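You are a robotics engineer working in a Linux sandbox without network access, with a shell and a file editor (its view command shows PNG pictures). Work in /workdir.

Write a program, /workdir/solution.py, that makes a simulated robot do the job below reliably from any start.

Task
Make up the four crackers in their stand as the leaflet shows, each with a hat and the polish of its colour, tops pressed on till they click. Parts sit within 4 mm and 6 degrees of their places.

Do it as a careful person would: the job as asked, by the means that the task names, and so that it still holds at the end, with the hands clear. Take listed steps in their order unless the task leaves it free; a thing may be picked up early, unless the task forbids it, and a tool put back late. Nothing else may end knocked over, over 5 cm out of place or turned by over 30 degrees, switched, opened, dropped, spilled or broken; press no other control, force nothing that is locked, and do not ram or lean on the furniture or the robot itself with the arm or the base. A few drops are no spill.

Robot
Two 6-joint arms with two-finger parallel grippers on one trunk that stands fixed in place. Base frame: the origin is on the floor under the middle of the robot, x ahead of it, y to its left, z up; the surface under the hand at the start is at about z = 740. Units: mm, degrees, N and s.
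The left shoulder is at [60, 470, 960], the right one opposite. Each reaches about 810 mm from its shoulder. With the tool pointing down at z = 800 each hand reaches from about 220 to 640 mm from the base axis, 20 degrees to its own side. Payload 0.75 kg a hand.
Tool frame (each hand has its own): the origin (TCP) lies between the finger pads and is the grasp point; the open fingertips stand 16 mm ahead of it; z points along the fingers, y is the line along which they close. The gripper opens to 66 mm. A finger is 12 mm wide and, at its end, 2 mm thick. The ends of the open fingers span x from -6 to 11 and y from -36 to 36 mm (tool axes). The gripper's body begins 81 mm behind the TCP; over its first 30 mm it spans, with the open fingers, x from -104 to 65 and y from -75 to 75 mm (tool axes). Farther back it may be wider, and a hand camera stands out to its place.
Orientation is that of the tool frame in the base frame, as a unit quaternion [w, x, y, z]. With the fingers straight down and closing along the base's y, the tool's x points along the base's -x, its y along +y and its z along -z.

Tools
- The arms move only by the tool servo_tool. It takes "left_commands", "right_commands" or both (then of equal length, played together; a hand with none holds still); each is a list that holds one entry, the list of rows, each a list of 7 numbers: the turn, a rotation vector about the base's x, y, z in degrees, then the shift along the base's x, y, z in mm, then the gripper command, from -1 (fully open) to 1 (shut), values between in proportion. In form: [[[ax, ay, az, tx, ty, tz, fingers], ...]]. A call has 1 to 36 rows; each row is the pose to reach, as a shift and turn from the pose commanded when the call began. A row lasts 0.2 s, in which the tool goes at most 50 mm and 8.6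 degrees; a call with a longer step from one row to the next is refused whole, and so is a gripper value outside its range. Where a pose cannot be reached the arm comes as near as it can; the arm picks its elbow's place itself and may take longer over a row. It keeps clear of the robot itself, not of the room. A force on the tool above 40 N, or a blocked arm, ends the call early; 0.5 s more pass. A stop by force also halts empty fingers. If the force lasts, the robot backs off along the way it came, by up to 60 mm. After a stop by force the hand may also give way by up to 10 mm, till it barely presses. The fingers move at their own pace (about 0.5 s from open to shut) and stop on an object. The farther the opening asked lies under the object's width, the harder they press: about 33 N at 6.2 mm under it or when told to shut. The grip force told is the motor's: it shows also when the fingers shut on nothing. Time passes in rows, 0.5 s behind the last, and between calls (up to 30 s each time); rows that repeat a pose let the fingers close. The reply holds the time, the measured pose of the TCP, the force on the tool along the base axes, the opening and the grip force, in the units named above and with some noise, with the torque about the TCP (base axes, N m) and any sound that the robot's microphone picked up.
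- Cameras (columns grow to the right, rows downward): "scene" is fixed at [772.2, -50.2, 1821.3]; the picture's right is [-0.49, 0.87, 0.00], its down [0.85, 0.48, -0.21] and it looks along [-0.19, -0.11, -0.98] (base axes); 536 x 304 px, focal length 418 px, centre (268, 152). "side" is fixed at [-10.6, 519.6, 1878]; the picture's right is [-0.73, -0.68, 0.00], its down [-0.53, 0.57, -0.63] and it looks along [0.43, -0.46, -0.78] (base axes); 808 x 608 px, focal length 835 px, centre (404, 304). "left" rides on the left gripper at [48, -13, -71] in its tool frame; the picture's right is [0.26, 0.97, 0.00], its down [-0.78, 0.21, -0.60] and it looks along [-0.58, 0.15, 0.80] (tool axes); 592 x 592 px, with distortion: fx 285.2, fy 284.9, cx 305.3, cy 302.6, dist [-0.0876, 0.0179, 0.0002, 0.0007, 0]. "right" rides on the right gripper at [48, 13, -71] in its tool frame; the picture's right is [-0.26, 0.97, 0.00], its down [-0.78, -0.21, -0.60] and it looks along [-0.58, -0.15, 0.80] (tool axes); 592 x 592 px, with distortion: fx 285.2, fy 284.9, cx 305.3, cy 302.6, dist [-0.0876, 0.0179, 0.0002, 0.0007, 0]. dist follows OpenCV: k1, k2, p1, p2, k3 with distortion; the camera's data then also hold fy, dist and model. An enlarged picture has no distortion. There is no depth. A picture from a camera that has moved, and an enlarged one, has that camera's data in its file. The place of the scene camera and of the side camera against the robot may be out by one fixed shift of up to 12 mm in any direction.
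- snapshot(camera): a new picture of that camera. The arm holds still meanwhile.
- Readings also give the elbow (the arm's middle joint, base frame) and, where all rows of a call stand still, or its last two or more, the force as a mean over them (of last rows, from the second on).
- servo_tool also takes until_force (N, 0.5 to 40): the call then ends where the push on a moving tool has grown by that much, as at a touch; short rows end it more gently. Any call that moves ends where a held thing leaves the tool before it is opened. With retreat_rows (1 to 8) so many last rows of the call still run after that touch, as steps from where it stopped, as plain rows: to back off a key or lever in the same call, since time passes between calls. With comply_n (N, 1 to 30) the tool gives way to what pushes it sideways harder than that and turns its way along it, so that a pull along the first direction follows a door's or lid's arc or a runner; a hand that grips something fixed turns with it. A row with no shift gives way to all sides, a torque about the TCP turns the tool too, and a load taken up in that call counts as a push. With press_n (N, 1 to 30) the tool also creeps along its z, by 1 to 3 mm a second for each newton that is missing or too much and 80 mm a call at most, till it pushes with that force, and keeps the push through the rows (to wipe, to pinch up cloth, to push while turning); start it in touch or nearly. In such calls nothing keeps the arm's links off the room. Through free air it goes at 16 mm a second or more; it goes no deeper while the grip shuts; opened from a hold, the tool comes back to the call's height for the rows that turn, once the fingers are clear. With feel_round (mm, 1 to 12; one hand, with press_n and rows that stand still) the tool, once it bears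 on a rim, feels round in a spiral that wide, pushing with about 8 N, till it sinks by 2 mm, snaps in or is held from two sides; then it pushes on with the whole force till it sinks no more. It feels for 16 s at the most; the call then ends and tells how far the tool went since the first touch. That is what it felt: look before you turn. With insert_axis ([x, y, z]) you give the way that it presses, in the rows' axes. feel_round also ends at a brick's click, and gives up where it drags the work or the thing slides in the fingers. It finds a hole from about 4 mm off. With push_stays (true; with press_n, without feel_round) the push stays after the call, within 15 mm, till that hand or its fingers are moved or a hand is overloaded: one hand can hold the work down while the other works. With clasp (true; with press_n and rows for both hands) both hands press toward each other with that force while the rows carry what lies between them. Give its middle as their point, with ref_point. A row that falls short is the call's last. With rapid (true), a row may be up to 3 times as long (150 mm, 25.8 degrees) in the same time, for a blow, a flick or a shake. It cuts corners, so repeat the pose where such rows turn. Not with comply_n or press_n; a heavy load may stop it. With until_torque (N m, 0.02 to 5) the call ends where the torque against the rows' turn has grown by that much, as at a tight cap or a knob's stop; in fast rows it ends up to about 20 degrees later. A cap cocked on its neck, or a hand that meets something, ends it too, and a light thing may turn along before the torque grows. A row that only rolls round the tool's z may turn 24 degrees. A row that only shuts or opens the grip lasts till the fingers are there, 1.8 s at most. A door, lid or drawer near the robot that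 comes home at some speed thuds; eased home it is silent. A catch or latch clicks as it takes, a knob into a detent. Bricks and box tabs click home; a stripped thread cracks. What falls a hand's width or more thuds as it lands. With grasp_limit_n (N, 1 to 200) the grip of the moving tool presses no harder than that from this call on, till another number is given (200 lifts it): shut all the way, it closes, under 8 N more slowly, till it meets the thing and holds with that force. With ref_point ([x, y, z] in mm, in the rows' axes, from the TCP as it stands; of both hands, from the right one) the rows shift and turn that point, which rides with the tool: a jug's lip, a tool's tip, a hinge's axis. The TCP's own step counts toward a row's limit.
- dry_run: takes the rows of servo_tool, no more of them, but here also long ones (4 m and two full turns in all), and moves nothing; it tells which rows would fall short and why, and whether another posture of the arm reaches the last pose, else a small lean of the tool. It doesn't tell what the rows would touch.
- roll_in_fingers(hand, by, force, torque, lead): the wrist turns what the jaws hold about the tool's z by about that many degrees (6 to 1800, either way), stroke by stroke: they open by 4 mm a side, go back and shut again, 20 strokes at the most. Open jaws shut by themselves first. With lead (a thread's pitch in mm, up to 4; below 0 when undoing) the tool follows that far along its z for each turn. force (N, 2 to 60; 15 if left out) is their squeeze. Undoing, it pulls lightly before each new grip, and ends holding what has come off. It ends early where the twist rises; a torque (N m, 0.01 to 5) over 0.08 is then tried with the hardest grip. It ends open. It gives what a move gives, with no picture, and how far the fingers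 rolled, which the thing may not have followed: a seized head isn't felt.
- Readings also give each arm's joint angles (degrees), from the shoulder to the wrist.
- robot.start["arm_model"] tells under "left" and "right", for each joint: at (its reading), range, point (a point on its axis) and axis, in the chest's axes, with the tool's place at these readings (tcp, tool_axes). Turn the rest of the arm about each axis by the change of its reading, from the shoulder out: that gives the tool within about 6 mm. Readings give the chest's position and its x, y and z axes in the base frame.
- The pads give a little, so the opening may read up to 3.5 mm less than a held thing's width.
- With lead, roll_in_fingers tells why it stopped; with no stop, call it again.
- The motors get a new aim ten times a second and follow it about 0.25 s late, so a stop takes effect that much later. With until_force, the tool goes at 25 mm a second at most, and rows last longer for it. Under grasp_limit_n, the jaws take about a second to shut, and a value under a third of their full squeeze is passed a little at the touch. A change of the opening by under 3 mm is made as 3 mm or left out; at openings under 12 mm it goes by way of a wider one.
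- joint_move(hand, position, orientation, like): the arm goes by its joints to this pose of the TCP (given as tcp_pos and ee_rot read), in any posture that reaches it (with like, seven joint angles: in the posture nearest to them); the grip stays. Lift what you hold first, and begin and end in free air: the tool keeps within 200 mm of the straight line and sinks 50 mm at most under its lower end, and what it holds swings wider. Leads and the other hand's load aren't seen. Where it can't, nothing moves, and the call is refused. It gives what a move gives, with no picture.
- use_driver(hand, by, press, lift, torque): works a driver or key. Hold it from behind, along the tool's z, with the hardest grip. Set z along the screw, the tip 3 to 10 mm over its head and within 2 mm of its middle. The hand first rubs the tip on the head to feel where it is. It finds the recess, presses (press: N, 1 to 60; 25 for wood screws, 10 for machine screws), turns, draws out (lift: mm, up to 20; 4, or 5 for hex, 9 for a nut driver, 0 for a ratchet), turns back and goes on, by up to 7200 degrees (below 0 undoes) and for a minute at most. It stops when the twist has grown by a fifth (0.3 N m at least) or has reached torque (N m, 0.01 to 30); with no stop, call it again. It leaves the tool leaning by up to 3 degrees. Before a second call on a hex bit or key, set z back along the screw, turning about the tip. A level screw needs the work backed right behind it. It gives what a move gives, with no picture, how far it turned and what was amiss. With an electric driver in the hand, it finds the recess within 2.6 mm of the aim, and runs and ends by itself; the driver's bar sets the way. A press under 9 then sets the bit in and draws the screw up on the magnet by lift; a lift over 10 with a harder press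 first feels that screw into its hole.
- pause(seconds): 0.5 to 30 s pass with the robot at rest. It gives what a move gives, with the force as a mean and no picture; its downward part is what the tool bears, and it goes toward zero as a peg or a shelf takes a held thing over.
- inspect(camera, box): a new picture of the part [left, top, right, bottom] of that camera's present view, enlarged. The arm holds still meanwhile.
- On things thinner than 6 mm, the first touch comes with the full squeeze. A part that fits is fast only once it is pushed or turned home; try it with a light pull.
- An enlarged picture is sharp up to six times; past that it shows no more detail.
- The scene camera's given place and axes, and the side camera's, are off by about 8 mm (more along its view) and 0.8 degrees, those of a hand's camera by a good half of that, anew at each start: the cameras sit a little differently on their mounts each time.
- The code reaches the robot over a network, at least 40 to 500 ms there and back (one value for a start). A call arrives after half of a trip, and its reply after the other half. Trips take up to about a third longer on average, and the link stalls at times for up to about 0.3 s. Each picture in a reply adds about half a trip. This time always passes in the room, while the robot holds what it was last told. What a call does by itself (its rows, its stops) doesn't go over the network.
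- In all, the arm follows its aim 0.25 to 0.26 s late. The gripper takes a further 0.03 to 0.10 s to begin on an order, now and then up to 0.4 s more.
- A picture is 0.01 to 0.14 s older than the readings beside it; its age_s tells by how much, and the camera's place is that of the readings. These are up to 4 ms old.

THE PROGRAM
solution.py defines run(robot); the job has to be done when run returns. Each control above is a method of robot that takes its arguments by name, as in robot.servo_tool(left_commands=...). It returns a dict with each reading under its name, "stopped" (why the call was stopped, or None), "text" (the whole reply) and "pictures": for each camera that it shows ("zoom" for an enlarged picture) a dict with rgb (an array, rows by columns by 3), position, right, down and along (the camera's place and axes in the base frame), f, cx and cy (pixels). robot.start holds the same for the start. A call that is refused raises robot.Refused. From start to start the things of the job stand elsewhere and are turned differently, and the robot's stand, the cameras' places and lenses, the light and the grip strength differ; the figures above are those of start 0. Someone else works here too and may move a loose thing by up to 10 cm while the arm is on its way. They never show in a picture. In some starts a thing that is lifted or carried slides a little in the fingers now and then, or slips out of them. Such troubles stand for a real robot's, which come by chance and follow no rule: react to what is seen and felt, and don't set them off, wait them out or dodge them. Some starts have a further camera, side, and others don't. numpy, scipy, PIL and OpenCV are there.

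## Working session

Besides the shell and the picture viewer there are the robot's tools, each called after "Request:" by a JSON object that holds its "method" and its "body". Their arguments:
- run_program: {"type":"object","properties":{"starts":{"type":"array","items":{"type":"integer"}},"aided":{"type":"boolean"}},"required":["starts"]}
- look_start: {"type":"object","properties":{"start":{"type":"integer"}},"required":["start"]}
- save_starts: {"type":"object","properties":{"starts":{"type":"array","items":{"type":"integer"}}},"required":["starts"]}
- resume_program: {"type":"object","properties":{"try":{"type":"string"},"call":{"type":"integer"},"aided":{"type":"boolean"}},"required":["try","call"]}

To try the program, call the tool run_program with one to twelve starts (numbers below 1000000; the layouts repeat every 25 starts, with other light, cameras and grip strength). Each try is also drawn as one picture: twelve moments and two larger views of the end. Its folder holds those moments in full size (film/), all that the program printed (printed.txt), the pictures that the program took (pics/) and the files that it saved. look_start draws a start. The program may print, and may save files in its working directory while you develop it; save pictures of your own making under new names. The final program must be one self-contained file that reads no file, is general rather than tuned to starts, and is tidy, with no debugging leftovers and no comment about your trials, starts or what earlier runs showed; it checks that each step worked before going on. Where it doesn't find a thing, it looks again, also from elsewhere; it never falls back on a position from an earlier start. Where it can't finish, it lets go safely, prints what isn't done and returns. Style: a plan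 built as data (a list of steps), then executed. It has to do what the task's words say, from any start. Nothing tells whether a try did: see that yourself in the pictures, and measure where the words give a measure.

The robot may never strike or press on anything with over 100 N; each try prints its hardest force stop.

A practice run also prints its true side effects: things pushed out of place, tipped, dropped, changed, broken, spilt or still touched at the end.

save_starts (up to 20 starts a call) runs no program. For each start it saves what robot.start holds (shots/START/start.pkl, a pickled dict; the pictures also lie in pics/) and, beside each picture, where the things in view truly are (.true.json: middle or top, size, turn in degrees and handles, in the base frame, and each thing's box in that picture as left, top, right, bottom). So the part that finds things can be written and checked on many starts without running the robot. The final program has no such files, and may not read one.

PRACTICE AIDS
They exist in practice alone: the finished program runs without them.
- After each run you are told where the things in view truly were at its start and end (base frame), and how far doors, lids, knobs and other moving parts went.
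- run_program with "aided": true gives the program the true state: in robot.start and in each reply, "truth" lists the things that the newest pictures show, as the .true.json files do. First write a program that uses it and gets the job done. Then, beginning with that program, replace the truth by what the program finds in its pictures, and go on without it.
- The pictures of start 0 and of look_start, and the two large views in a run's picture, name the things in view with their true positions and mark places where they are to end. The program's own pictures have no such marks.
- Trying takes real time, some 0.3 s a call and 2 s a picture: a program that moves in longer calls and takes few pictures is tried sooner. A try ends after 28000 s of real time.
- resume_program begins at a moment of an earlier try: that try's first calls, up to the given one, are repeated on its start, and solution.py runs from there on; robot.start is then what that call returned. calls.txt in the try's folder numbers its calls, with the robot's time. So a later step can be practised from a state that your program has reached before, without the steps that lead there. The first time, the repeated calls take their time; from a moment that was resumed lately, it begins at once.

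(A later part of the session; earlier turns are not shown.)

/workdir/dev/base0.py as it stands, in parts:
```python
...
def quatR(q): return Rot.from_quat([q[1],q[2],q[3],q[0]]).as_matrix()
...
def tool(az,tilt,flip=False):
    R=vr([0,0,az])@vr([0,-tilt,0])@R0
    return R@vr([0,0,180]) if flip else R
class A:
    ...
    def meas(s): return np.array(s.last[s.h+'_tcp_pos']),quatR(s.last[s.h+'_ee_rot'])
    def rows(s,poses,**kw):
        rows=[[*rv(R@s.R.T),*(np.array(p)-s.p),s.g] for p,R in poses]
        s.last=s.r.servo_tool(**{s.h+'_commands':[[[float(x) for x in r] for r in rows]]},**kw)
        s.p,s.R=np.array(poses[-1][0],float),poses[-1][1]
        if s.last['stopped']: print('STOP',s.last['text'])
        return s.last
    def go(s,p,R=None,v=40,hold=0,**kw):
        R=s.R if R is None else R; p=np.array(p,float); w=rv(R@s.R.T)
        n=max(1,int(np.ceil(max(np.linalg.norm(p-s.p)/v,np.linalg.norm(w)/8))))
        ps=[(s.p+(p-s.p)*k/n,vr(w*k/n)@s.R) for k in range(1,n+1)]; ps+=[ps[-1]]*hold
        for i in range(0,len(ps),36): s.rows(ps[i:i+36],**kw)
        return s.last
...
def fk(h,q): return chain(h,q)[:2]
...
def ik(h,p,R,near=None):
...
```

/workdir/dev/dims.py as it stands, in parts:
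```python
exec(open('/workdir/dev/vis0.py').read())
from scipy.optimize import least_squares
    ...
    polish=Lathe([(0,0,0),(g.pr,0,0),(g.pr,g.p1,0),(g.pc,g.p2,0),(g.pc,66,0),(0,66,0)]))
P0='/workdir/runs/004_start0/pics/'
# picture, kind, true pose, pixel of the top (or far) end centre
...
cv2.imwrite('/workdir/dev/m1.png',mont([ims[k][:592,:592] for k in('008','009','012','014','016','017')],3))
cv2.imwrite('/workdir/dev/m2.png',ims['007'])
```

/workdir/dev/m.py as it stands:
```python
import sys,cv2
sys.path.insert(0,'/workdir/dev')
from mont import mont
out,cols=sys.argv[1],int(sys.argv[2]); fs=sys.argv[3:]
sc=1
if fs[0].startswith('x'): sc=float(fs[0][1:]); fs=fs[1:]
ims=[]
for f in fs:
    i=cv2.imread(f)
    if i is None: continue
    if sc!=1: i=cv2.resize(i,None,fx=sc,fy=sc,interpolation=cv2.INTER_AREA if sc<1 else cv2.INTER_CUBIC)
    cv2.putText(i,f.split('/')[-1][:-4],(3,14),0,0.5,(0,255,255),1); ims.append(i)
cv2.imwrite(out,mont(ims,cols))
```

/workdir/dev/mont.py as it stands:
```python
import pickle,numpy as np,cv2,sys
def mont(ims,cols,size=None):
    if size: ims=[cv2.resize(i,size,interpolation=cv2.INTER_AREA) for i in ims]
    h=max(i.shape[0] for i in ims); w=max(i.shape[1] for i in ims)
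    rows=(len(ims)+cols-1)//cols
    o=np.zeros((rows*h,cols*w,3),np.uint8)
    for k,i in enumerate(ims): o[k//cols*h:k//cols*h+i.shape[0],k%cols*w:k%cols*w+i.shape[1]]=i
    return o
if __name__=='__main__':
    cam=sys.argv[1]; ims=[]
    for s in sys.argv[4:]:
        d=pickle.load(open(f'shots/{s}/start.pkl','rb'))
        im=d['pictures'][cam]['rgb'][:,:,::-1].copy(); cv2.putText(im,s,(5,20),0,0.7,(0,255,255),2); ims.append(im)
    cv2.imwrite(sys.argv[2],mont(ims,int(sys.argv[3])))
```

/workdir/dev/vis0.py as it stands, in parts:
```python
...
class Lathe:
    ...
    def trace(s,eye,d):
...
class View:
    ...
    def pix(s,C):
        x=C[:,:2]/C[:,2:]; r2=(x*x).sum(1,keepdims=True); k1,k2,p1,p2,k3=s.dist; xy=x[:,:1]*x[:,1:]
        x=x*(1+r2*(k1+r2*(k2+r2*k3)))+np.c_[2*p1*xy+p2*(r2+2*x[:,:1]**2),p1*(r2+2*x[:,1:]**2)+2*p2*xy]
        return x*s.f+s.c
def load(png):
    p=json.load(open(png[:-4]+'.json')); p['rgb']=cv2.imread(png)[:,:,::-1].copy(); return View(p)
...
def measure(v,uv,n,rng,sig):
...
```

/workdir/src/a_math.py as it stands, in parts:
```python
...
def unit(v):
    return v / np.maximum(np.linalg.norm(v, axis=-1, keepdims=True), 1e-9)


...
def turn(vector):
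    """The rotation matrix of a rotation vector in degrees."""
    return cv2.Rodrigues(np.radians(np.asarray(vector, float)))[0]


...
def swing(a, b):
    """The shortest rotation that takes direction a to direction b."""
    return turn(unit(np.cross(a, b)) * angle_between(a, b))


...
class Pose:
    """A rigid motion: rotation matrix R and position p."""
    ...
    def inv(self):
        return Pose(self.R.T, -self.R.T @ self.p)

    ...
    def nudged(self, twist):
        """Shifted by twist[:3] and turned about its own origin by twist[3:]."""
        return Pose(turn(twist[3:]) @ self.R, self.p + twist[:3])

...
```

View /workdir/dev/m1.png

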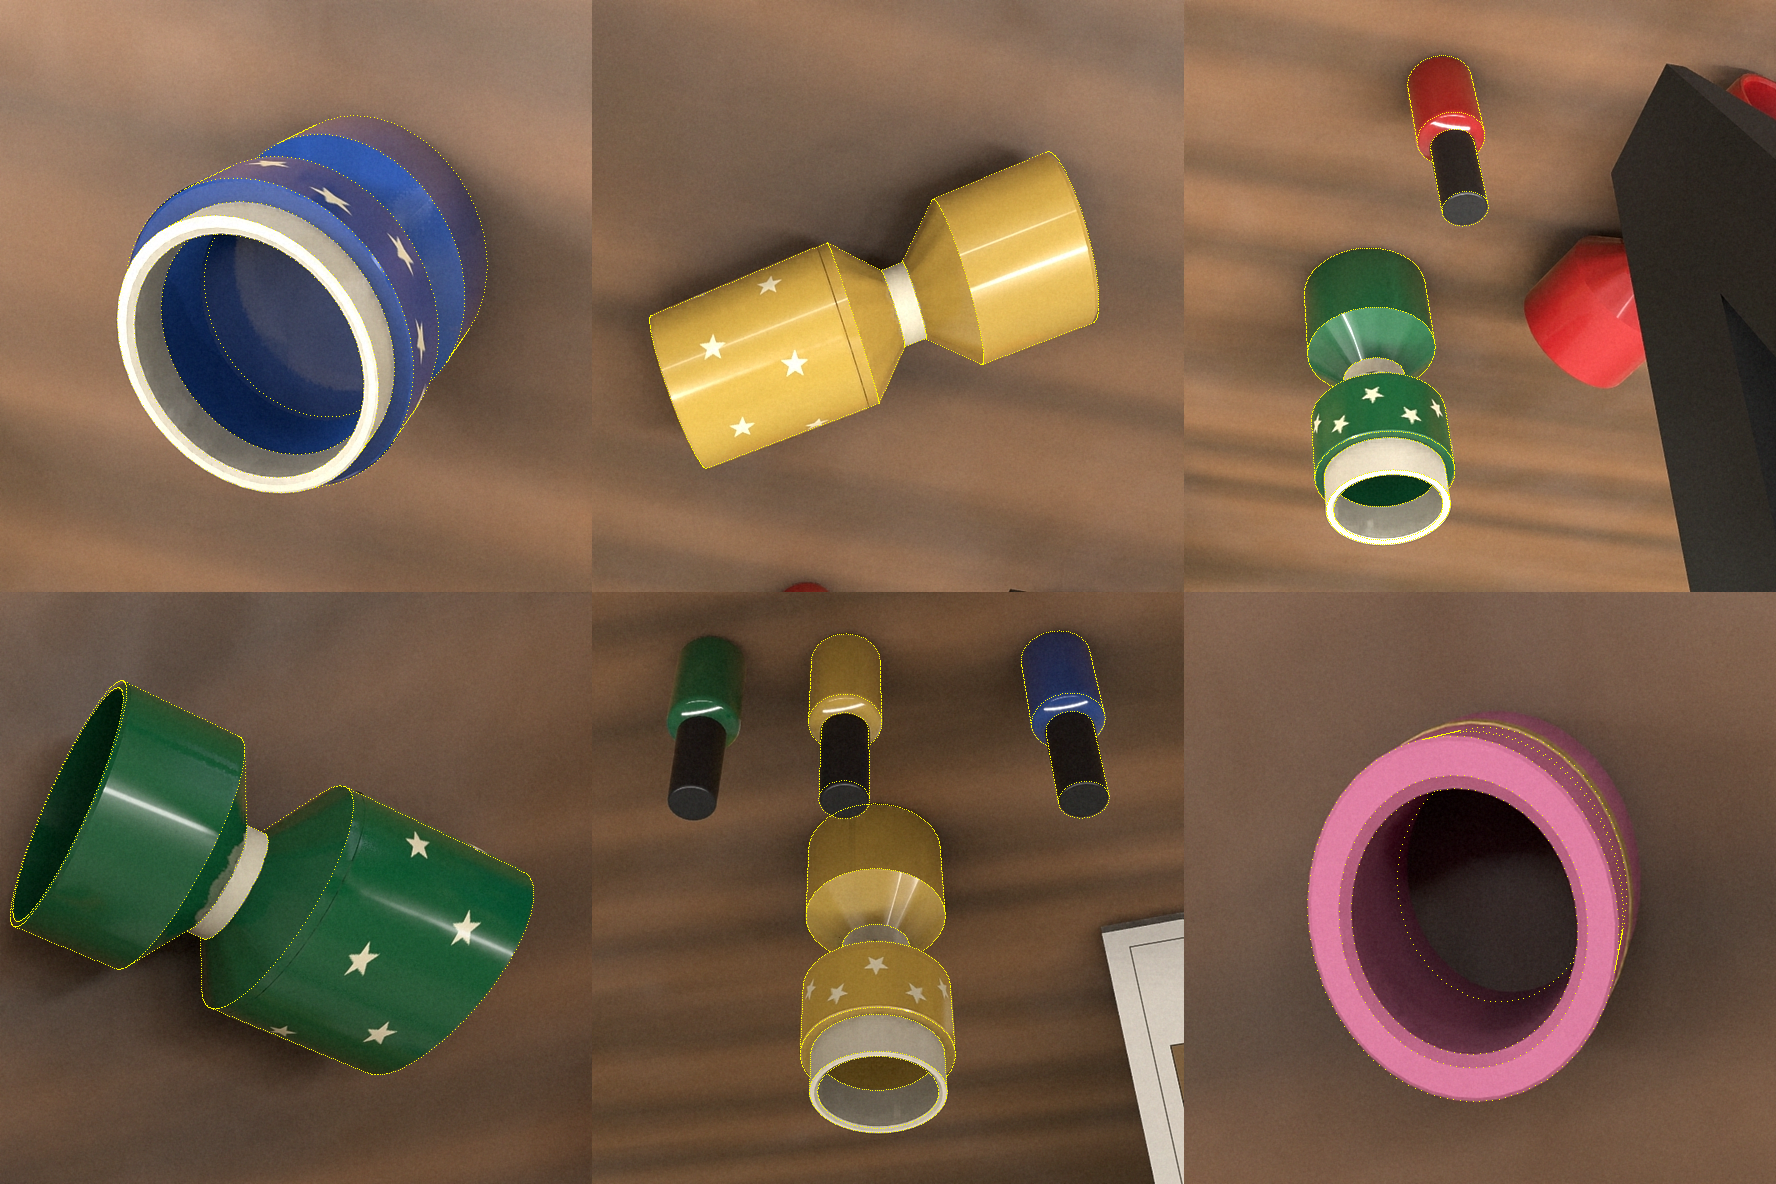

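```bash
cd /workdir; python3 dev/mont.py right dev/m1.png 6 $(seq 0 23); python3 - <<'E'
import cv2
i=cv2.imread('/workdir/dev/m1.png'); cv2.imwrite('/workdir/dev/m1.png',cv2.resize(i,None,fx=.5,fy=.5,interpolation=cv2.INTER_AREA))
E
cat > dev/dims2.py <<'E'
exec(open('/workdir/dev/vis0.py').read())
from scipy.optimize import least_squares
P0='/workdir/runs/004_start0/pics/'
v=load(P0+'006_zoom.png')
def edges(d,eye):
    g=type('o',(),d); out=[]
    ring=[(g.ro,g.pt,0),(g.ro,34,0),(g.ri+g.ch,34,0),(g.ri,34-g.cv,0),(g.ri,g.fl,0),(0,g.fl,0)]
    Ls=[Lathe(ring,(g.sp*k,g.off,0)) for k in(-1.5,-.5,.5,1.5)]
    P=[];T=[];I=[]
    for l in Ls:
        f=np.arange(100)*2*np.pi/100
        for r,h in zip(l.r[:-1],l.h[:-1]): P.append(l.at+np.c_[r*np.cos(f),r*np.sin(f),np.full(100,h)]); T.append(np.c_[-np.sin(f),np.cos(f),0*f])
    def rect(x0,x1,y0,y1,z,n=30):
        c=np.array([[x0,y0,z],[x1,y0,z],[x1,y1,z],[x0,y1,z]])
        for a,b in zip(c,np.roll(c,-1,0)): P.append(a+(np.arange(n)[:,None]+.5)/n*(b-a)); T.append(np.tile(unit(b-a),(n,1)))
    rect(-165,165,-47.5,47.5,g.pt,80); rect(-165,165,-47.5,47.5,0,80)
    for k in(-1.5,-.5,.5,1.5): rect(g.sp*k-g.tw,g.sp*k+g.tw,g.ty0,g.ty1,g.pt,15)
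    P=np.vstack(P);T=np.vstack(T); dd=P-eye; L=np.linalg.norm(dd,axis=1); ok=np.ones(len(P),bool)
    for l in Ls: ok&=l.trace(eye,dd/L[:,None])[0]>L-.6
    h=eye+dd*((g.pt-eye[2])/dd[:,2])[:,None]; ok&=~((P[:,2]<g.pt-.5)&(abs(h[:,0])<164.9)&(abs(h[:,1])<47.4)&(P[:,2]<.1))
    return P,T,ok
D=dict(ro=32.,pt=6.,ri=25.5,ch=1.5,cv=2.,fl=6.,sp=80.,off=7.5,tw=24.,ty0=-44.,ty1=-28.)
items=[]
for f,uv,k in ((P0+'006_zoom.png',(221,384),1.5),(P0+'011_zoom.png',(397,351),1.5),(P0+'007_zoom.png',(478,16),1.5)):
    v=load(f); pose=Pose(turn([0,0,91]),[653,-80,740])
    C=v.pose.inv(pose([[80*k,7.5,34]]))[0]; want=np.r_[(np.array(uv)-v.c)/v.f,1]
    dR=v.pose.R@swing(C,want)@v.pose.R.T; items.append([v,Pose(dR@pose.R,v.pose.p+dR@(pose.p-v.pose.p))])
names=list(D); items=items[:2]
for it,(rng,free) in enumerate([(15,0),(12,0),(10,1),(10,1),(8,1),(8,1),(6,1),(6,1),(4,1),(4,1),(3,1),(3,1),(3,1)]):
    Js=[];rs=[];ws=[]
    for m,(v,pose) in enumerate(items):
        M=v.pose.inv@pose; P,T,ok=edges(D,M.inv.p); uv=v.pix(M(P)); ok&=(uv>5).all(1)&(uv<[v.rgb.shape[1]-5,v.rgb.shape[0]-5]).all(1)
        ok&=v.rgb[np.clip(uv[:,1],0,591).astype(int),np.clip(uv[:,0],0,v.rgb.shape[1]-1).astype(int)].max(1)>70
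        P,T,uv=P[ok],T[ok],uv[ok]; t=unit(v.pix(M(P+.1*T))-uv); n=np.c_[t[:,1],-t[:,0]]
        off,g=measure(v,uv,n,rng,rng*.5); J=np.zeros((len(P),6*len(items)+len(names)))
        for j in range(6): J[:,6*m+j]=((v.pix((v.pose.inv@pose.nudged(np.eye(6)[j]*.01))(P))-uv)*n).sum(1)/.01
        if free:
            for j,nm in enumerate(names): J[:,6*len(items)+j]=((v.pix(M(edges({**D,nm:D[nm]+.01},M.inv.p)[0][ok]))-uv)*n).sum(1)/.01
        w=np.clip(g/25,0,1)**2/(1+(off/(rng*.3))**2); Js.append(J); rs.append(off); ws.append(w)
    J=np.vstack(Js); r=np.concatenate(rs); w=np.concatenate(ws)
    x=np.linalg.solve(J.T@(J*w[:,None])+np.eye(J.shape[1])*.3,J.T@(w*r))
    for m,i in enumerate(items): i[1]=i[1].nudged(x[6*m:6*m+6])
    for j,nm in enumerate(names): D[nm]+=x[6*len(items)+j]
print(np.sqrt((w*r*r).sum()/w.sum()),{k:round(float(x),2) for k,x in D.items()})
ims=[]
for v,pose in items:
    im=cv2.resize(v.rgb[:,:,::-1],None,fx=1.3,fy=1.3,interpolation=cv2.INTER_CUBIC); M=v.pose.inv@pose; P,T,ok=edges(D,M.inv.p)
    for u in v.pix(M(P[ok])): cv2.circle(im,tuple(((u+.5)*1.3).astype(int).tolist()),1,(0,255,255),-1)
    ims.append(im[:,:800])
import sys; sys.path.insert(0,'/workdir/dev'); from mont import mont
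cv2.imwrite('/workdir/dev/m2.png',mont(ims,2))
E
python3 dev/dims2.py
```

```text
0.46324103215809426 {'ro': 31.88, 'pt': 8.11, 'ri': 24.74, 'ch': 1.9, 'cv': 1.9, 'fl': 8.08, 'sp': 79.86, 'off': 6.91, 'tw': 25.11, 'ty0': -45.57, 'ty1': -29.43}
```

View /workdir/dev/m1.png

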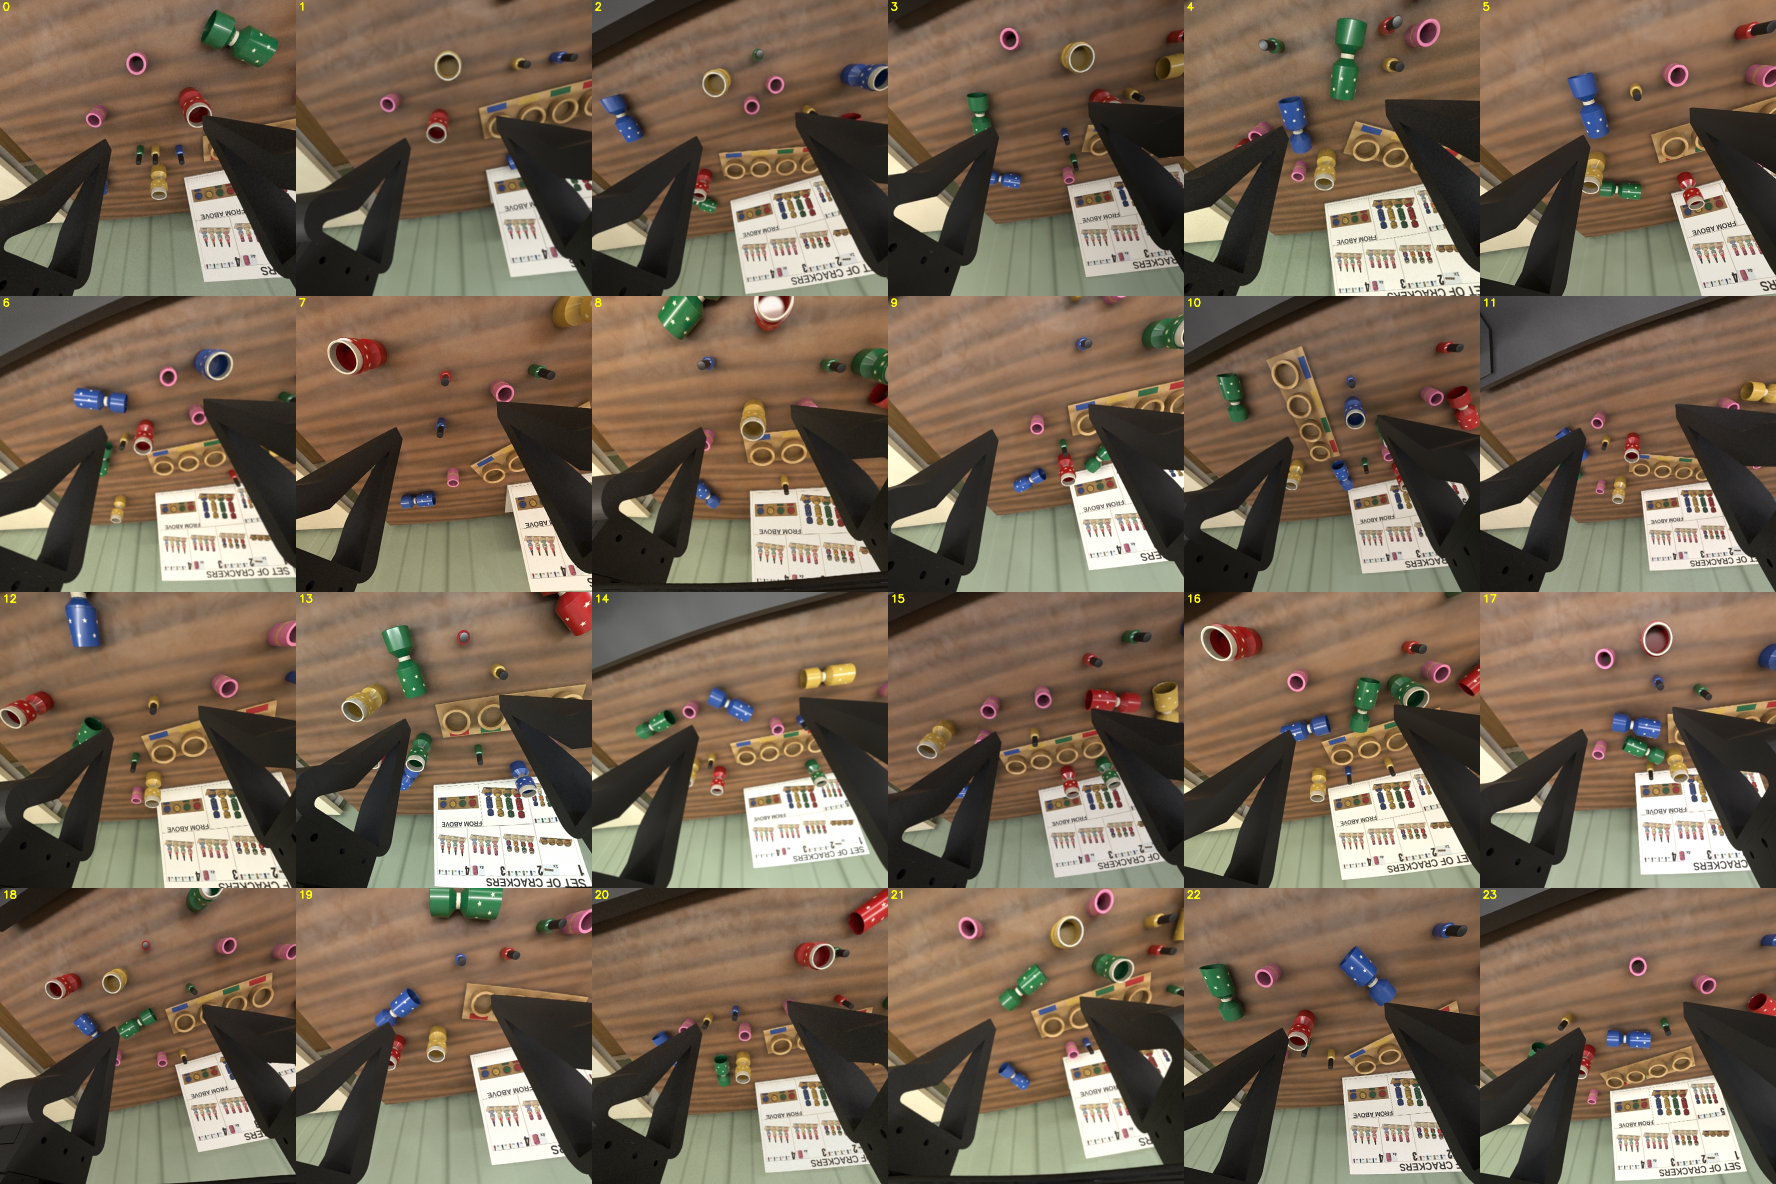

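View /workdir/dev/m2.png

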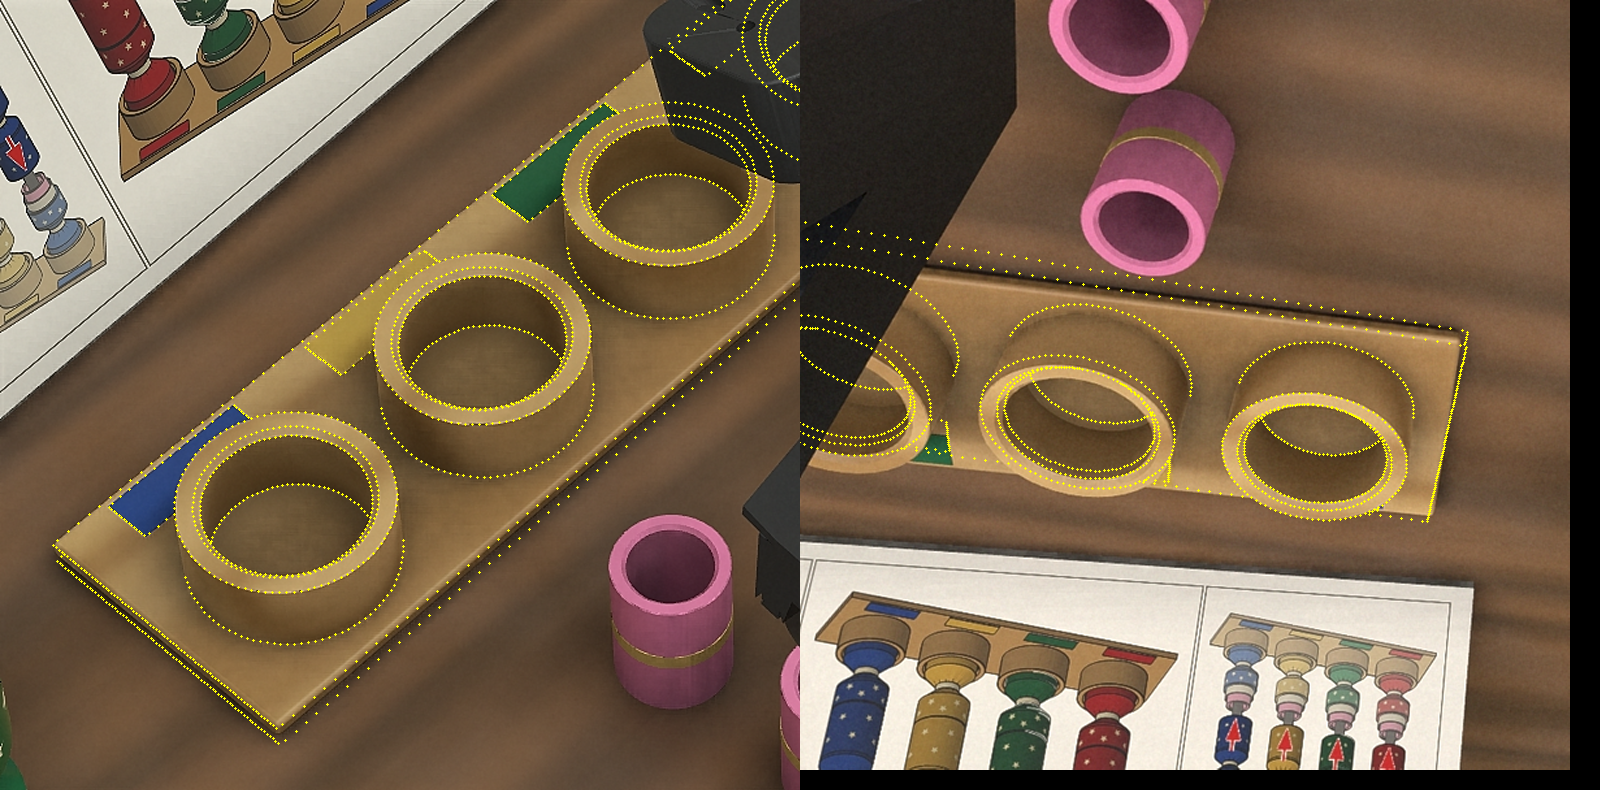

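```bash
cd /workdir; cat >> dev/base0.py <<'E'
def jgo(a,q,step=4):
    h=a.h; q0=getattr(a,'q',None)
    if q0 is None or np.linalg.norm(fk(h,q0)[0]-a.p)>1: q0=ik(h,a.p,a.R)
    m=int(np.abs(q-q0).max()/step)+2; ps=[fk(h,q0+(q-q0)*k/m) for k in range(1,m+1)]
    for i in range(0,len(ps),36): a.rows(ps[i:i+36])
    a.q=np.array(q,float)
def zoom(robot,cam,pic,P,half):
    d=np.array(P)-pic['position']; z=d@pic['along']; u=pic['cx']+pic['f']*(d@pic['right'])/z; v=pic['cy']+pic['f']*(d@pic['down'])/z; r=half*pic['f']/z
    H,W=pic['rgb'].shape[:2]
    return robot.inspect(camera=cam,box=[int(max(0,u-r)),int(max(0,v-r)),int(min(W,u+r)),int(min(H,v+r))])
E
cat dev/base0.py > solution.py; cat >> solution.py <<'E'
def run(robot):
    log=[]
    a=A(robot,'left'); b=A(robot,'right')
    b.go([330,-560,1050],tool(-15,10))
    for roll in (0,90):
      for g in (-1,1):
        a.g=g; q=ik('left',[620,60,1150],tool(-36,90)); q[5]+=roll; print(q); jgo(a,q); robot.pause(seconds=1)
        p,R=a.meas()
        log.append(zoom(robot,'scene',robot.start['pictures']['scene'],p-R[:,2]*110,150))
        log.append(zoom(robot,'scene',robot.start['pictures']['scene'],p-R[:,2]*35,70))
        log.append(robot.snapshot(camera='left'))
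    for g in (-.5,0,.5):
        a.g=g; a.go(a.p,hold=3); print(g,a.last['left_opening']); log.append(robot.snapshot(camera='left'))
    pickle.dump(log,open('log.pkl','wb'))
E
```

```text
(no output)
```

Request:
{"method": "run_program", "body": {"starts": [2]}}

```text
start 2: the program ran to its end; ended at 33 s after 28 calls; force stops 0; side effects: none; picture: runs/008_start2/film.png
truly, at the start (base frame, mm): cracker stand middle [587.0, -76.0, 757.0], turned -103.0 degrees; red cracker base middle [572.0, -306.0, 791.0], turned -75.0 degrees; rolled paper hat middle [587.0, 334.0, 764.0], turned -70.0 degrees; red nail polish middle [615.0, 263.0, 773.0], turned -39.0 degrees; green cracker base middle [696.0, 263.0, 791.0], turned -14.0 degrees; rolled paper hat middle [388.0, -90.0, 764.0], turned 126.0 degrees; green nail polish middle [292.0, -48.0, 773.0], turned -127.0 degrees; gold cracker base middle [314.0, -142.0, 791.0], turned -78.0 degrees; rolled paper hat middle [358.0, -27.0, 764.0], turned -89.0 degrees; gold nail polish middle [449.0, 47.0, 773.0], turned -37.0 degrees; blue cracker base middle [392.0, 162.0, 791.0], turned 169.0 degrees; rolled paper hat middle [510.0, -426.0, 764.0], turned -56.0 degrees; blue nail polish middle [464.0, -291.0, 773.0], turned 85.0 degrees; red cracker top middle [553.0, 157.0, 764.0], turned 180.0 degrees; green cracker top middle [681.0, -377.0, 764.0], turned -138.0 degrees; gold cracker top middle [472.0, 340.0, 764.0], turned -26.0 degrees
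truly, at the end (base frame, mm): cracker stand middle [587.0, -76.0, 757.0], turned -103.0 degrees; red cracker base middle [572.0, -306.0, 791.0], turned -75.0 degrees; rolled paper hat middle [587.0, 334.0, 764.0], turned -70.0 degrees; red nail polish middle [615.0, 263.0, 773.0], turned -39.0 degrees; green cracker base middle [696.0, 263.0, 791.0], turned -14.0 degrees; rolled paper hat middle [388.0, -90.0, 764.0], turned 126.0 degrees; green nail polish middle [292.0, -48.0, 773.0], turned -127.0 degrees; gold cracker base middle [314.0, -142.0, 791.0], turned -78.0 degrees; rolled paper hat middle [358.0, -27.0, 764.0], turned -89.0 degrees; gold nail polish middle [449.0, 47.0, 773.0], turned -37.0 degrees; blue cracker base middle [392.0, 162.0, 791.0], turned 169.0 degrees; rolled paper hat middle [510.0, -426.0, 764.0], turned -56.0 degrees; blue nail polish middle [464.0, -291.0, 773.0], turned 85.0 degrees; red cracker top middle [553.0, 157.0, 764.0], turned 180.0 degrees; green cracker top middle [681.0, -377.0, 764.0], turned -138.0 degrees; gold cracker top middle [472.0, 340.0, 764.0], turned -26.0 degrees
[ -36.3   28.9   69.5  178.     8.4 -178. ]
[ -36.3   28.9   69.5  178.     8.4 -178. ]
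[-36.3  28.9  69.5 178.    8.4 -88. ]
[-36.3  28.9  69.5 178.    8.4 -88. ]
-0.5 49.7
0 32.7
0.5 16.7
```

```bash
cd /workdir; cat > /tmp/t.py <<'E'
exec(open('/workdir/dev/vis0.py').read())
import sys; sys.path.insert(0,'/workdir/dev'); from mont import mont
from base0 import quatR
L=pickle.load(open('/workdir/runs/008_start2/log.pkl','rb'))
def bright(i): return (255*(i/255.)**.5).astype(np.uint8)
ims=[]
for k,ax in ((0,1),(3,1),(6,0)):
    r=L[k]; v=View(r['pictures']['zoom']); T=Pose(quatR(r['left_ee_rot']),r['left_tcp_pos'])
    zs=np.arange(-260,50,.4); ys=np.arange(-125,125,.4); P=np.zeros((len(ys),len(zs),3)); P[...,2]=zs[None]; P[...,ax]=ys[:,None]
    uv=v.pix((v.pose.inv@T)(P.reshape(-1,3))).reshape(len(ys),len(zs),2).astype(np.float32)
    im=bright(cv2.remap(v.rgb,uv[...,0],uv[...,1],cv2.INTER_CUBIC))[:,:,::-1].copy()
    for z in range(-260,50,20):
        for y in range(-120,125,20): cv2.circle(im,(int((z+260)/.4),int((y+125)/.4)),2,(0,0,255) if z==0 or y==0 else (0,255,255),-1)
    ims.append(im)
ims.append(bright(L[2]['pictures']['left']['rgb'])[:,:,::-1])
cv2.imwrite('/workdir/dev/m1.png',mont(ims,2))
E
python3 /tmp/t.py
```

```text
Traceback (most recent call last):
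  File "/tmp/t.py", line 8, in <module>
    r=L[k]; v=View(r['pictures']['zoom']); T=Pose(quatR(r['left_ee_rot']),r['left_tcp_pos'])
                                                        ~^^^^^^^^^^^^^^^
KeyError: 'left_ee_rot'
```

View /workdir/dev/m1.png

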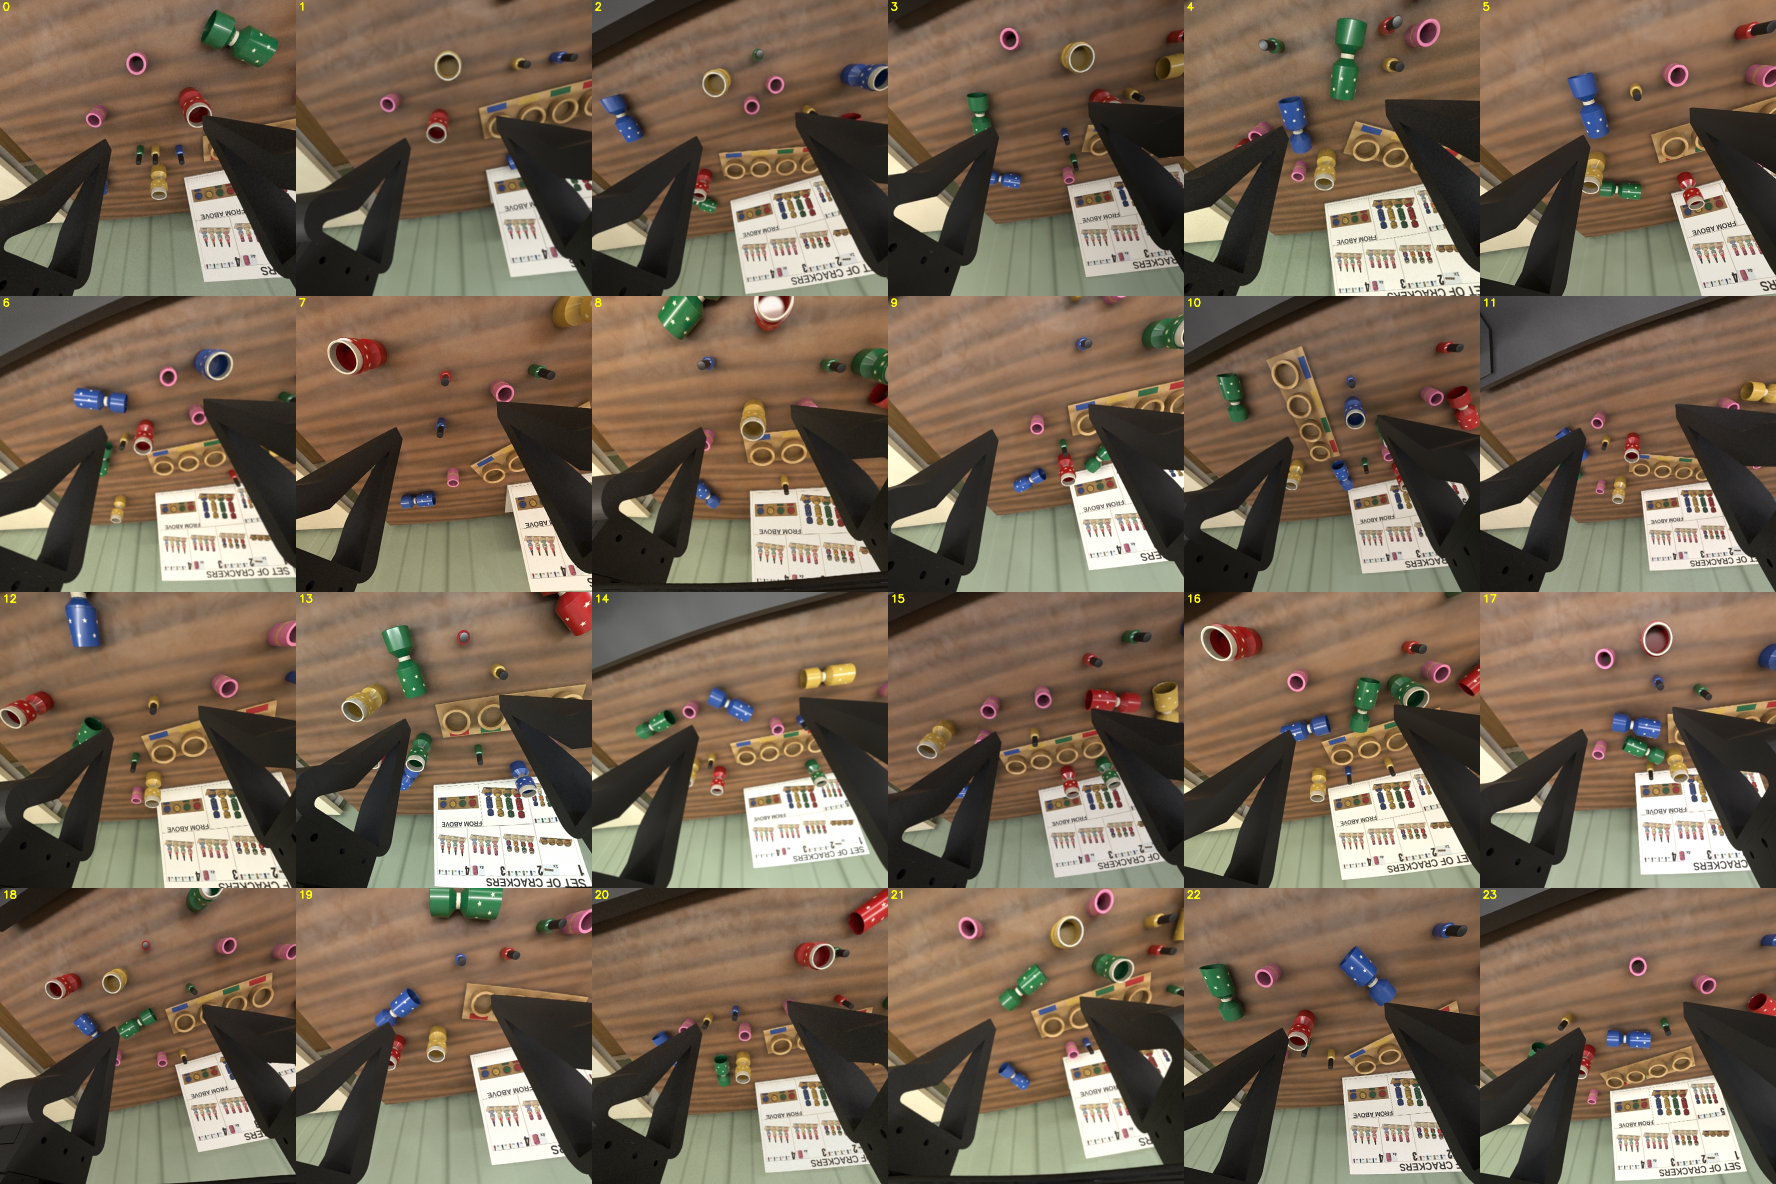

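```bash
cd /workdir; cat > /tmp/t.py <<'E'
exec(open('/workdir/dev/vis0.py').read())
import sys; sys.path.insert(0,'/workdir/dev'); from mont import mont
from base0 import quatR
np.set_printoptions(precision=2)
L=pickle.load(open('/workdir/runs/008_start2/log.pkl','rb'))
print(L[2]['text'],L[2].keys())
for s in range(5,-1,-1):
  for h in ('right','left'):
    d=pickle.load(open(f'/workdir/shots/{s}/start.pkl','rb')); m=Pose(quatR(d[h+'_ee_rot']),d[h+'_tcp_pos']).inv@View(d['pictures'][h]).pose; print(s,h,m.p,m.axis,d['pictures'][h]['f'],d['pictures'][h]['rgb'].shape)
    if s==2: mount=m
def bright(i): return (255*(i/255.)**.5).astype(np.uint8)
ims=[]
for k,ax in ((0,1),(3,1),(6,0)):
    r=L[k]; v=View(r['pictures']['zoom']); T=View(L[k+2]['pictures']['left']).pose@mount.inv
    zs=np.arange(-260,50,.4); ys=np.arange(-125,125,.4); P=np.zeros((len(ys),len(zs),3)); P[...,2]=zs[None]; P[...,ax]=ys[:,None]
    uv=v.pix((v.pose.inv@T)(P.reshape(-1,3))).reshape(len(ys),len(zs),2).astype(np.float32)
    im=bright(cv2.remap(v.rgb,uv[...,0],uv[...,1],cv2.INTER_CUBIC))[:,:,::-1].copy()
    for z in range(-260,50,20):
        for y in range(-120,125,20): cv2.circle(im,(int((z+260)/.4),int((y+125)/.4)),2,(0,0,255) if z==0 or y==0 else (0,255,255),-1)
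    ims.append(im)
ims.append(bright(L[2]['pictures']['left']['rgb'])[:,:,::-1])
cv2.imwrite('/workdir/dev/g1.png',mont(ims,2))
E
python3 /tmp/t.py
```

```text
taken dict_keys(['stopped', 'text', 'taken', 'pictures'])
5 right [ 47.75  12.71 -71.57] [-0.58 -0.15  0.8 ] 285.2 (592, 592, 3)
5 left [ 47.54 -12.69 -71.31] [-0.58  0.15  0.8 ] 285.2 (592, 592, 3)
4 right [ 48.22  12.68 -71.65] [-0.58 -0.15  0.8 ] 285.2 (592, 592, 3)
4 left [ 48.25 -12.38 -71.24] [-0.58  0.15  0.8 ] 285.2 (592, 592, 3)
3 right [ 48.21  13.16 -72.19] [-0.58 -0.15  0.8 ] 285.2 (592, 592, 3)
3 left [ 47.75 -12.18 -71.35] [-0.58  0.15  0.8 ] 285.2 (592, 592, 3)
2 right [ 47.9   12.39 -71.55] [-0.58 -0.15  0.8 ] 285.2 (592, 592, 3)
2 left [ 47.7  -13.72 -71.33] [-0.58  0.15  0.8 ] 285.2 (592, 592, 3)
1 right [ 48.57  12.71 -72.27] [-0.58 -0.15  0.8 ] 285.2 (592, 592, 3)
1 left [ 49.04 -12.74 -71.07] [-0.58  0.15  0.8 ] 285.2 (592, 592, 3)
0 right [ 47.65  13.05 -71.85] [-0.58 -0.15  0.8 ] 285.2 (592, 592, 3)
0 left [ 47.35 -12.28 -71.65] [-0.58  0.15  0.8 ] 285.2 (592, 592, 3)
```

View /workdir/dev/g1.png

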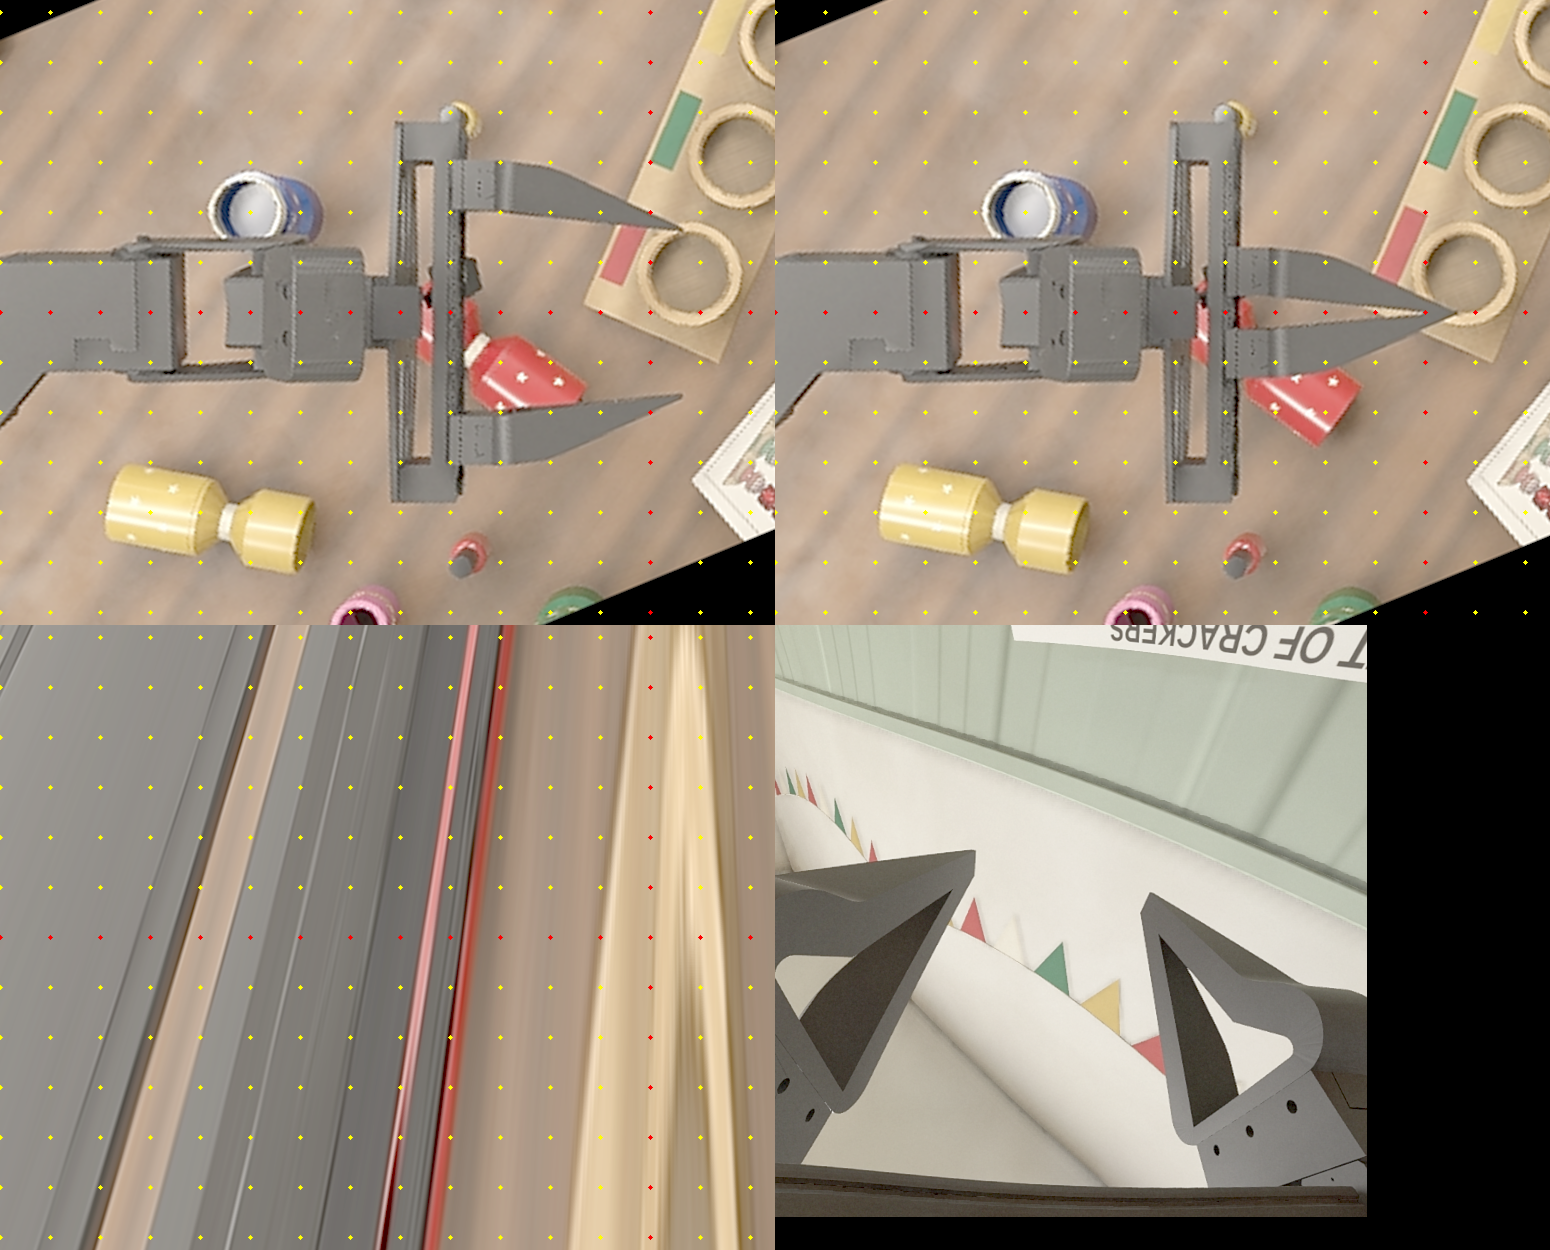

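```bash
cd /workdir; ls runs/008_start2/pics/*.png | tr '\n' ' '; cat runs/008_start2/calls.txt | tr '\n' ';'; python3 dev/m.py dev/g2.png 3 $(ls runs/008_start2/pics/*_zoom.png | sed -n '1p;5p;6p') $(ls runs/008_start2/pics/*_left.png | sed -n '3p;4p;7p')
```

```text
runs/008_start2/pics/000_left.png runs/008_start2/pics/000_right.png runs/008_start2/pics/000_scene.png runs/008_start2/pics/000_side.png runs/008_start2/pics/006_zoom.png runs/008_start2/pics/007_zoom.png runs/008_start2/pics/008_left.png runs/008_start2/pics/012_zoom.png runs/008_start2/pics/013_zoom.png runs/008_start2/pics/014_left.png runs/008_start2/pics/018_zoom.png runs/008_start2/pics/019_zoom.png runs/008_start2/pics/020_left.png runs/008_start2/pics/023_zoom.png runs/008_start2/pics/024_zoom.png runs/008_start2/pics/025_left.png runs/008_start2/pics/028_left.png runs/008_start2/pics/030_left.png runs/008_start2/pics/032_left.png 1 3.0 s servo_tool;2 11.0 s servo_tool;3 13.6 s servo_tool;4 15.3 s pause;5 15.4 s inspect;6 15.6 s inspect;7 15.9 s snapshot;8 17.4 s servo_tool;9 19.1 s pause;10 19.2 s inspect;11 19.4 s inspect;12 19.6 s snapshot;13 21.0 s servo_tool;14 22.7 s pause;15 22.8 s inspect;16 23.0 s inspect;17 23.2 s snapshot;18 24.7 s servo_tool;19 26.4 s pause;20 26.5 s inspect;21 26.7 s inspect;22 27.0 s snapshot;23 28.8 s servo_tool;24 28.9 s snapshot;25 30.7 s servo_tool;26 30.8 s snapshot;27 32.5 s servo_tool;28 32.7 s snapshot;
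```

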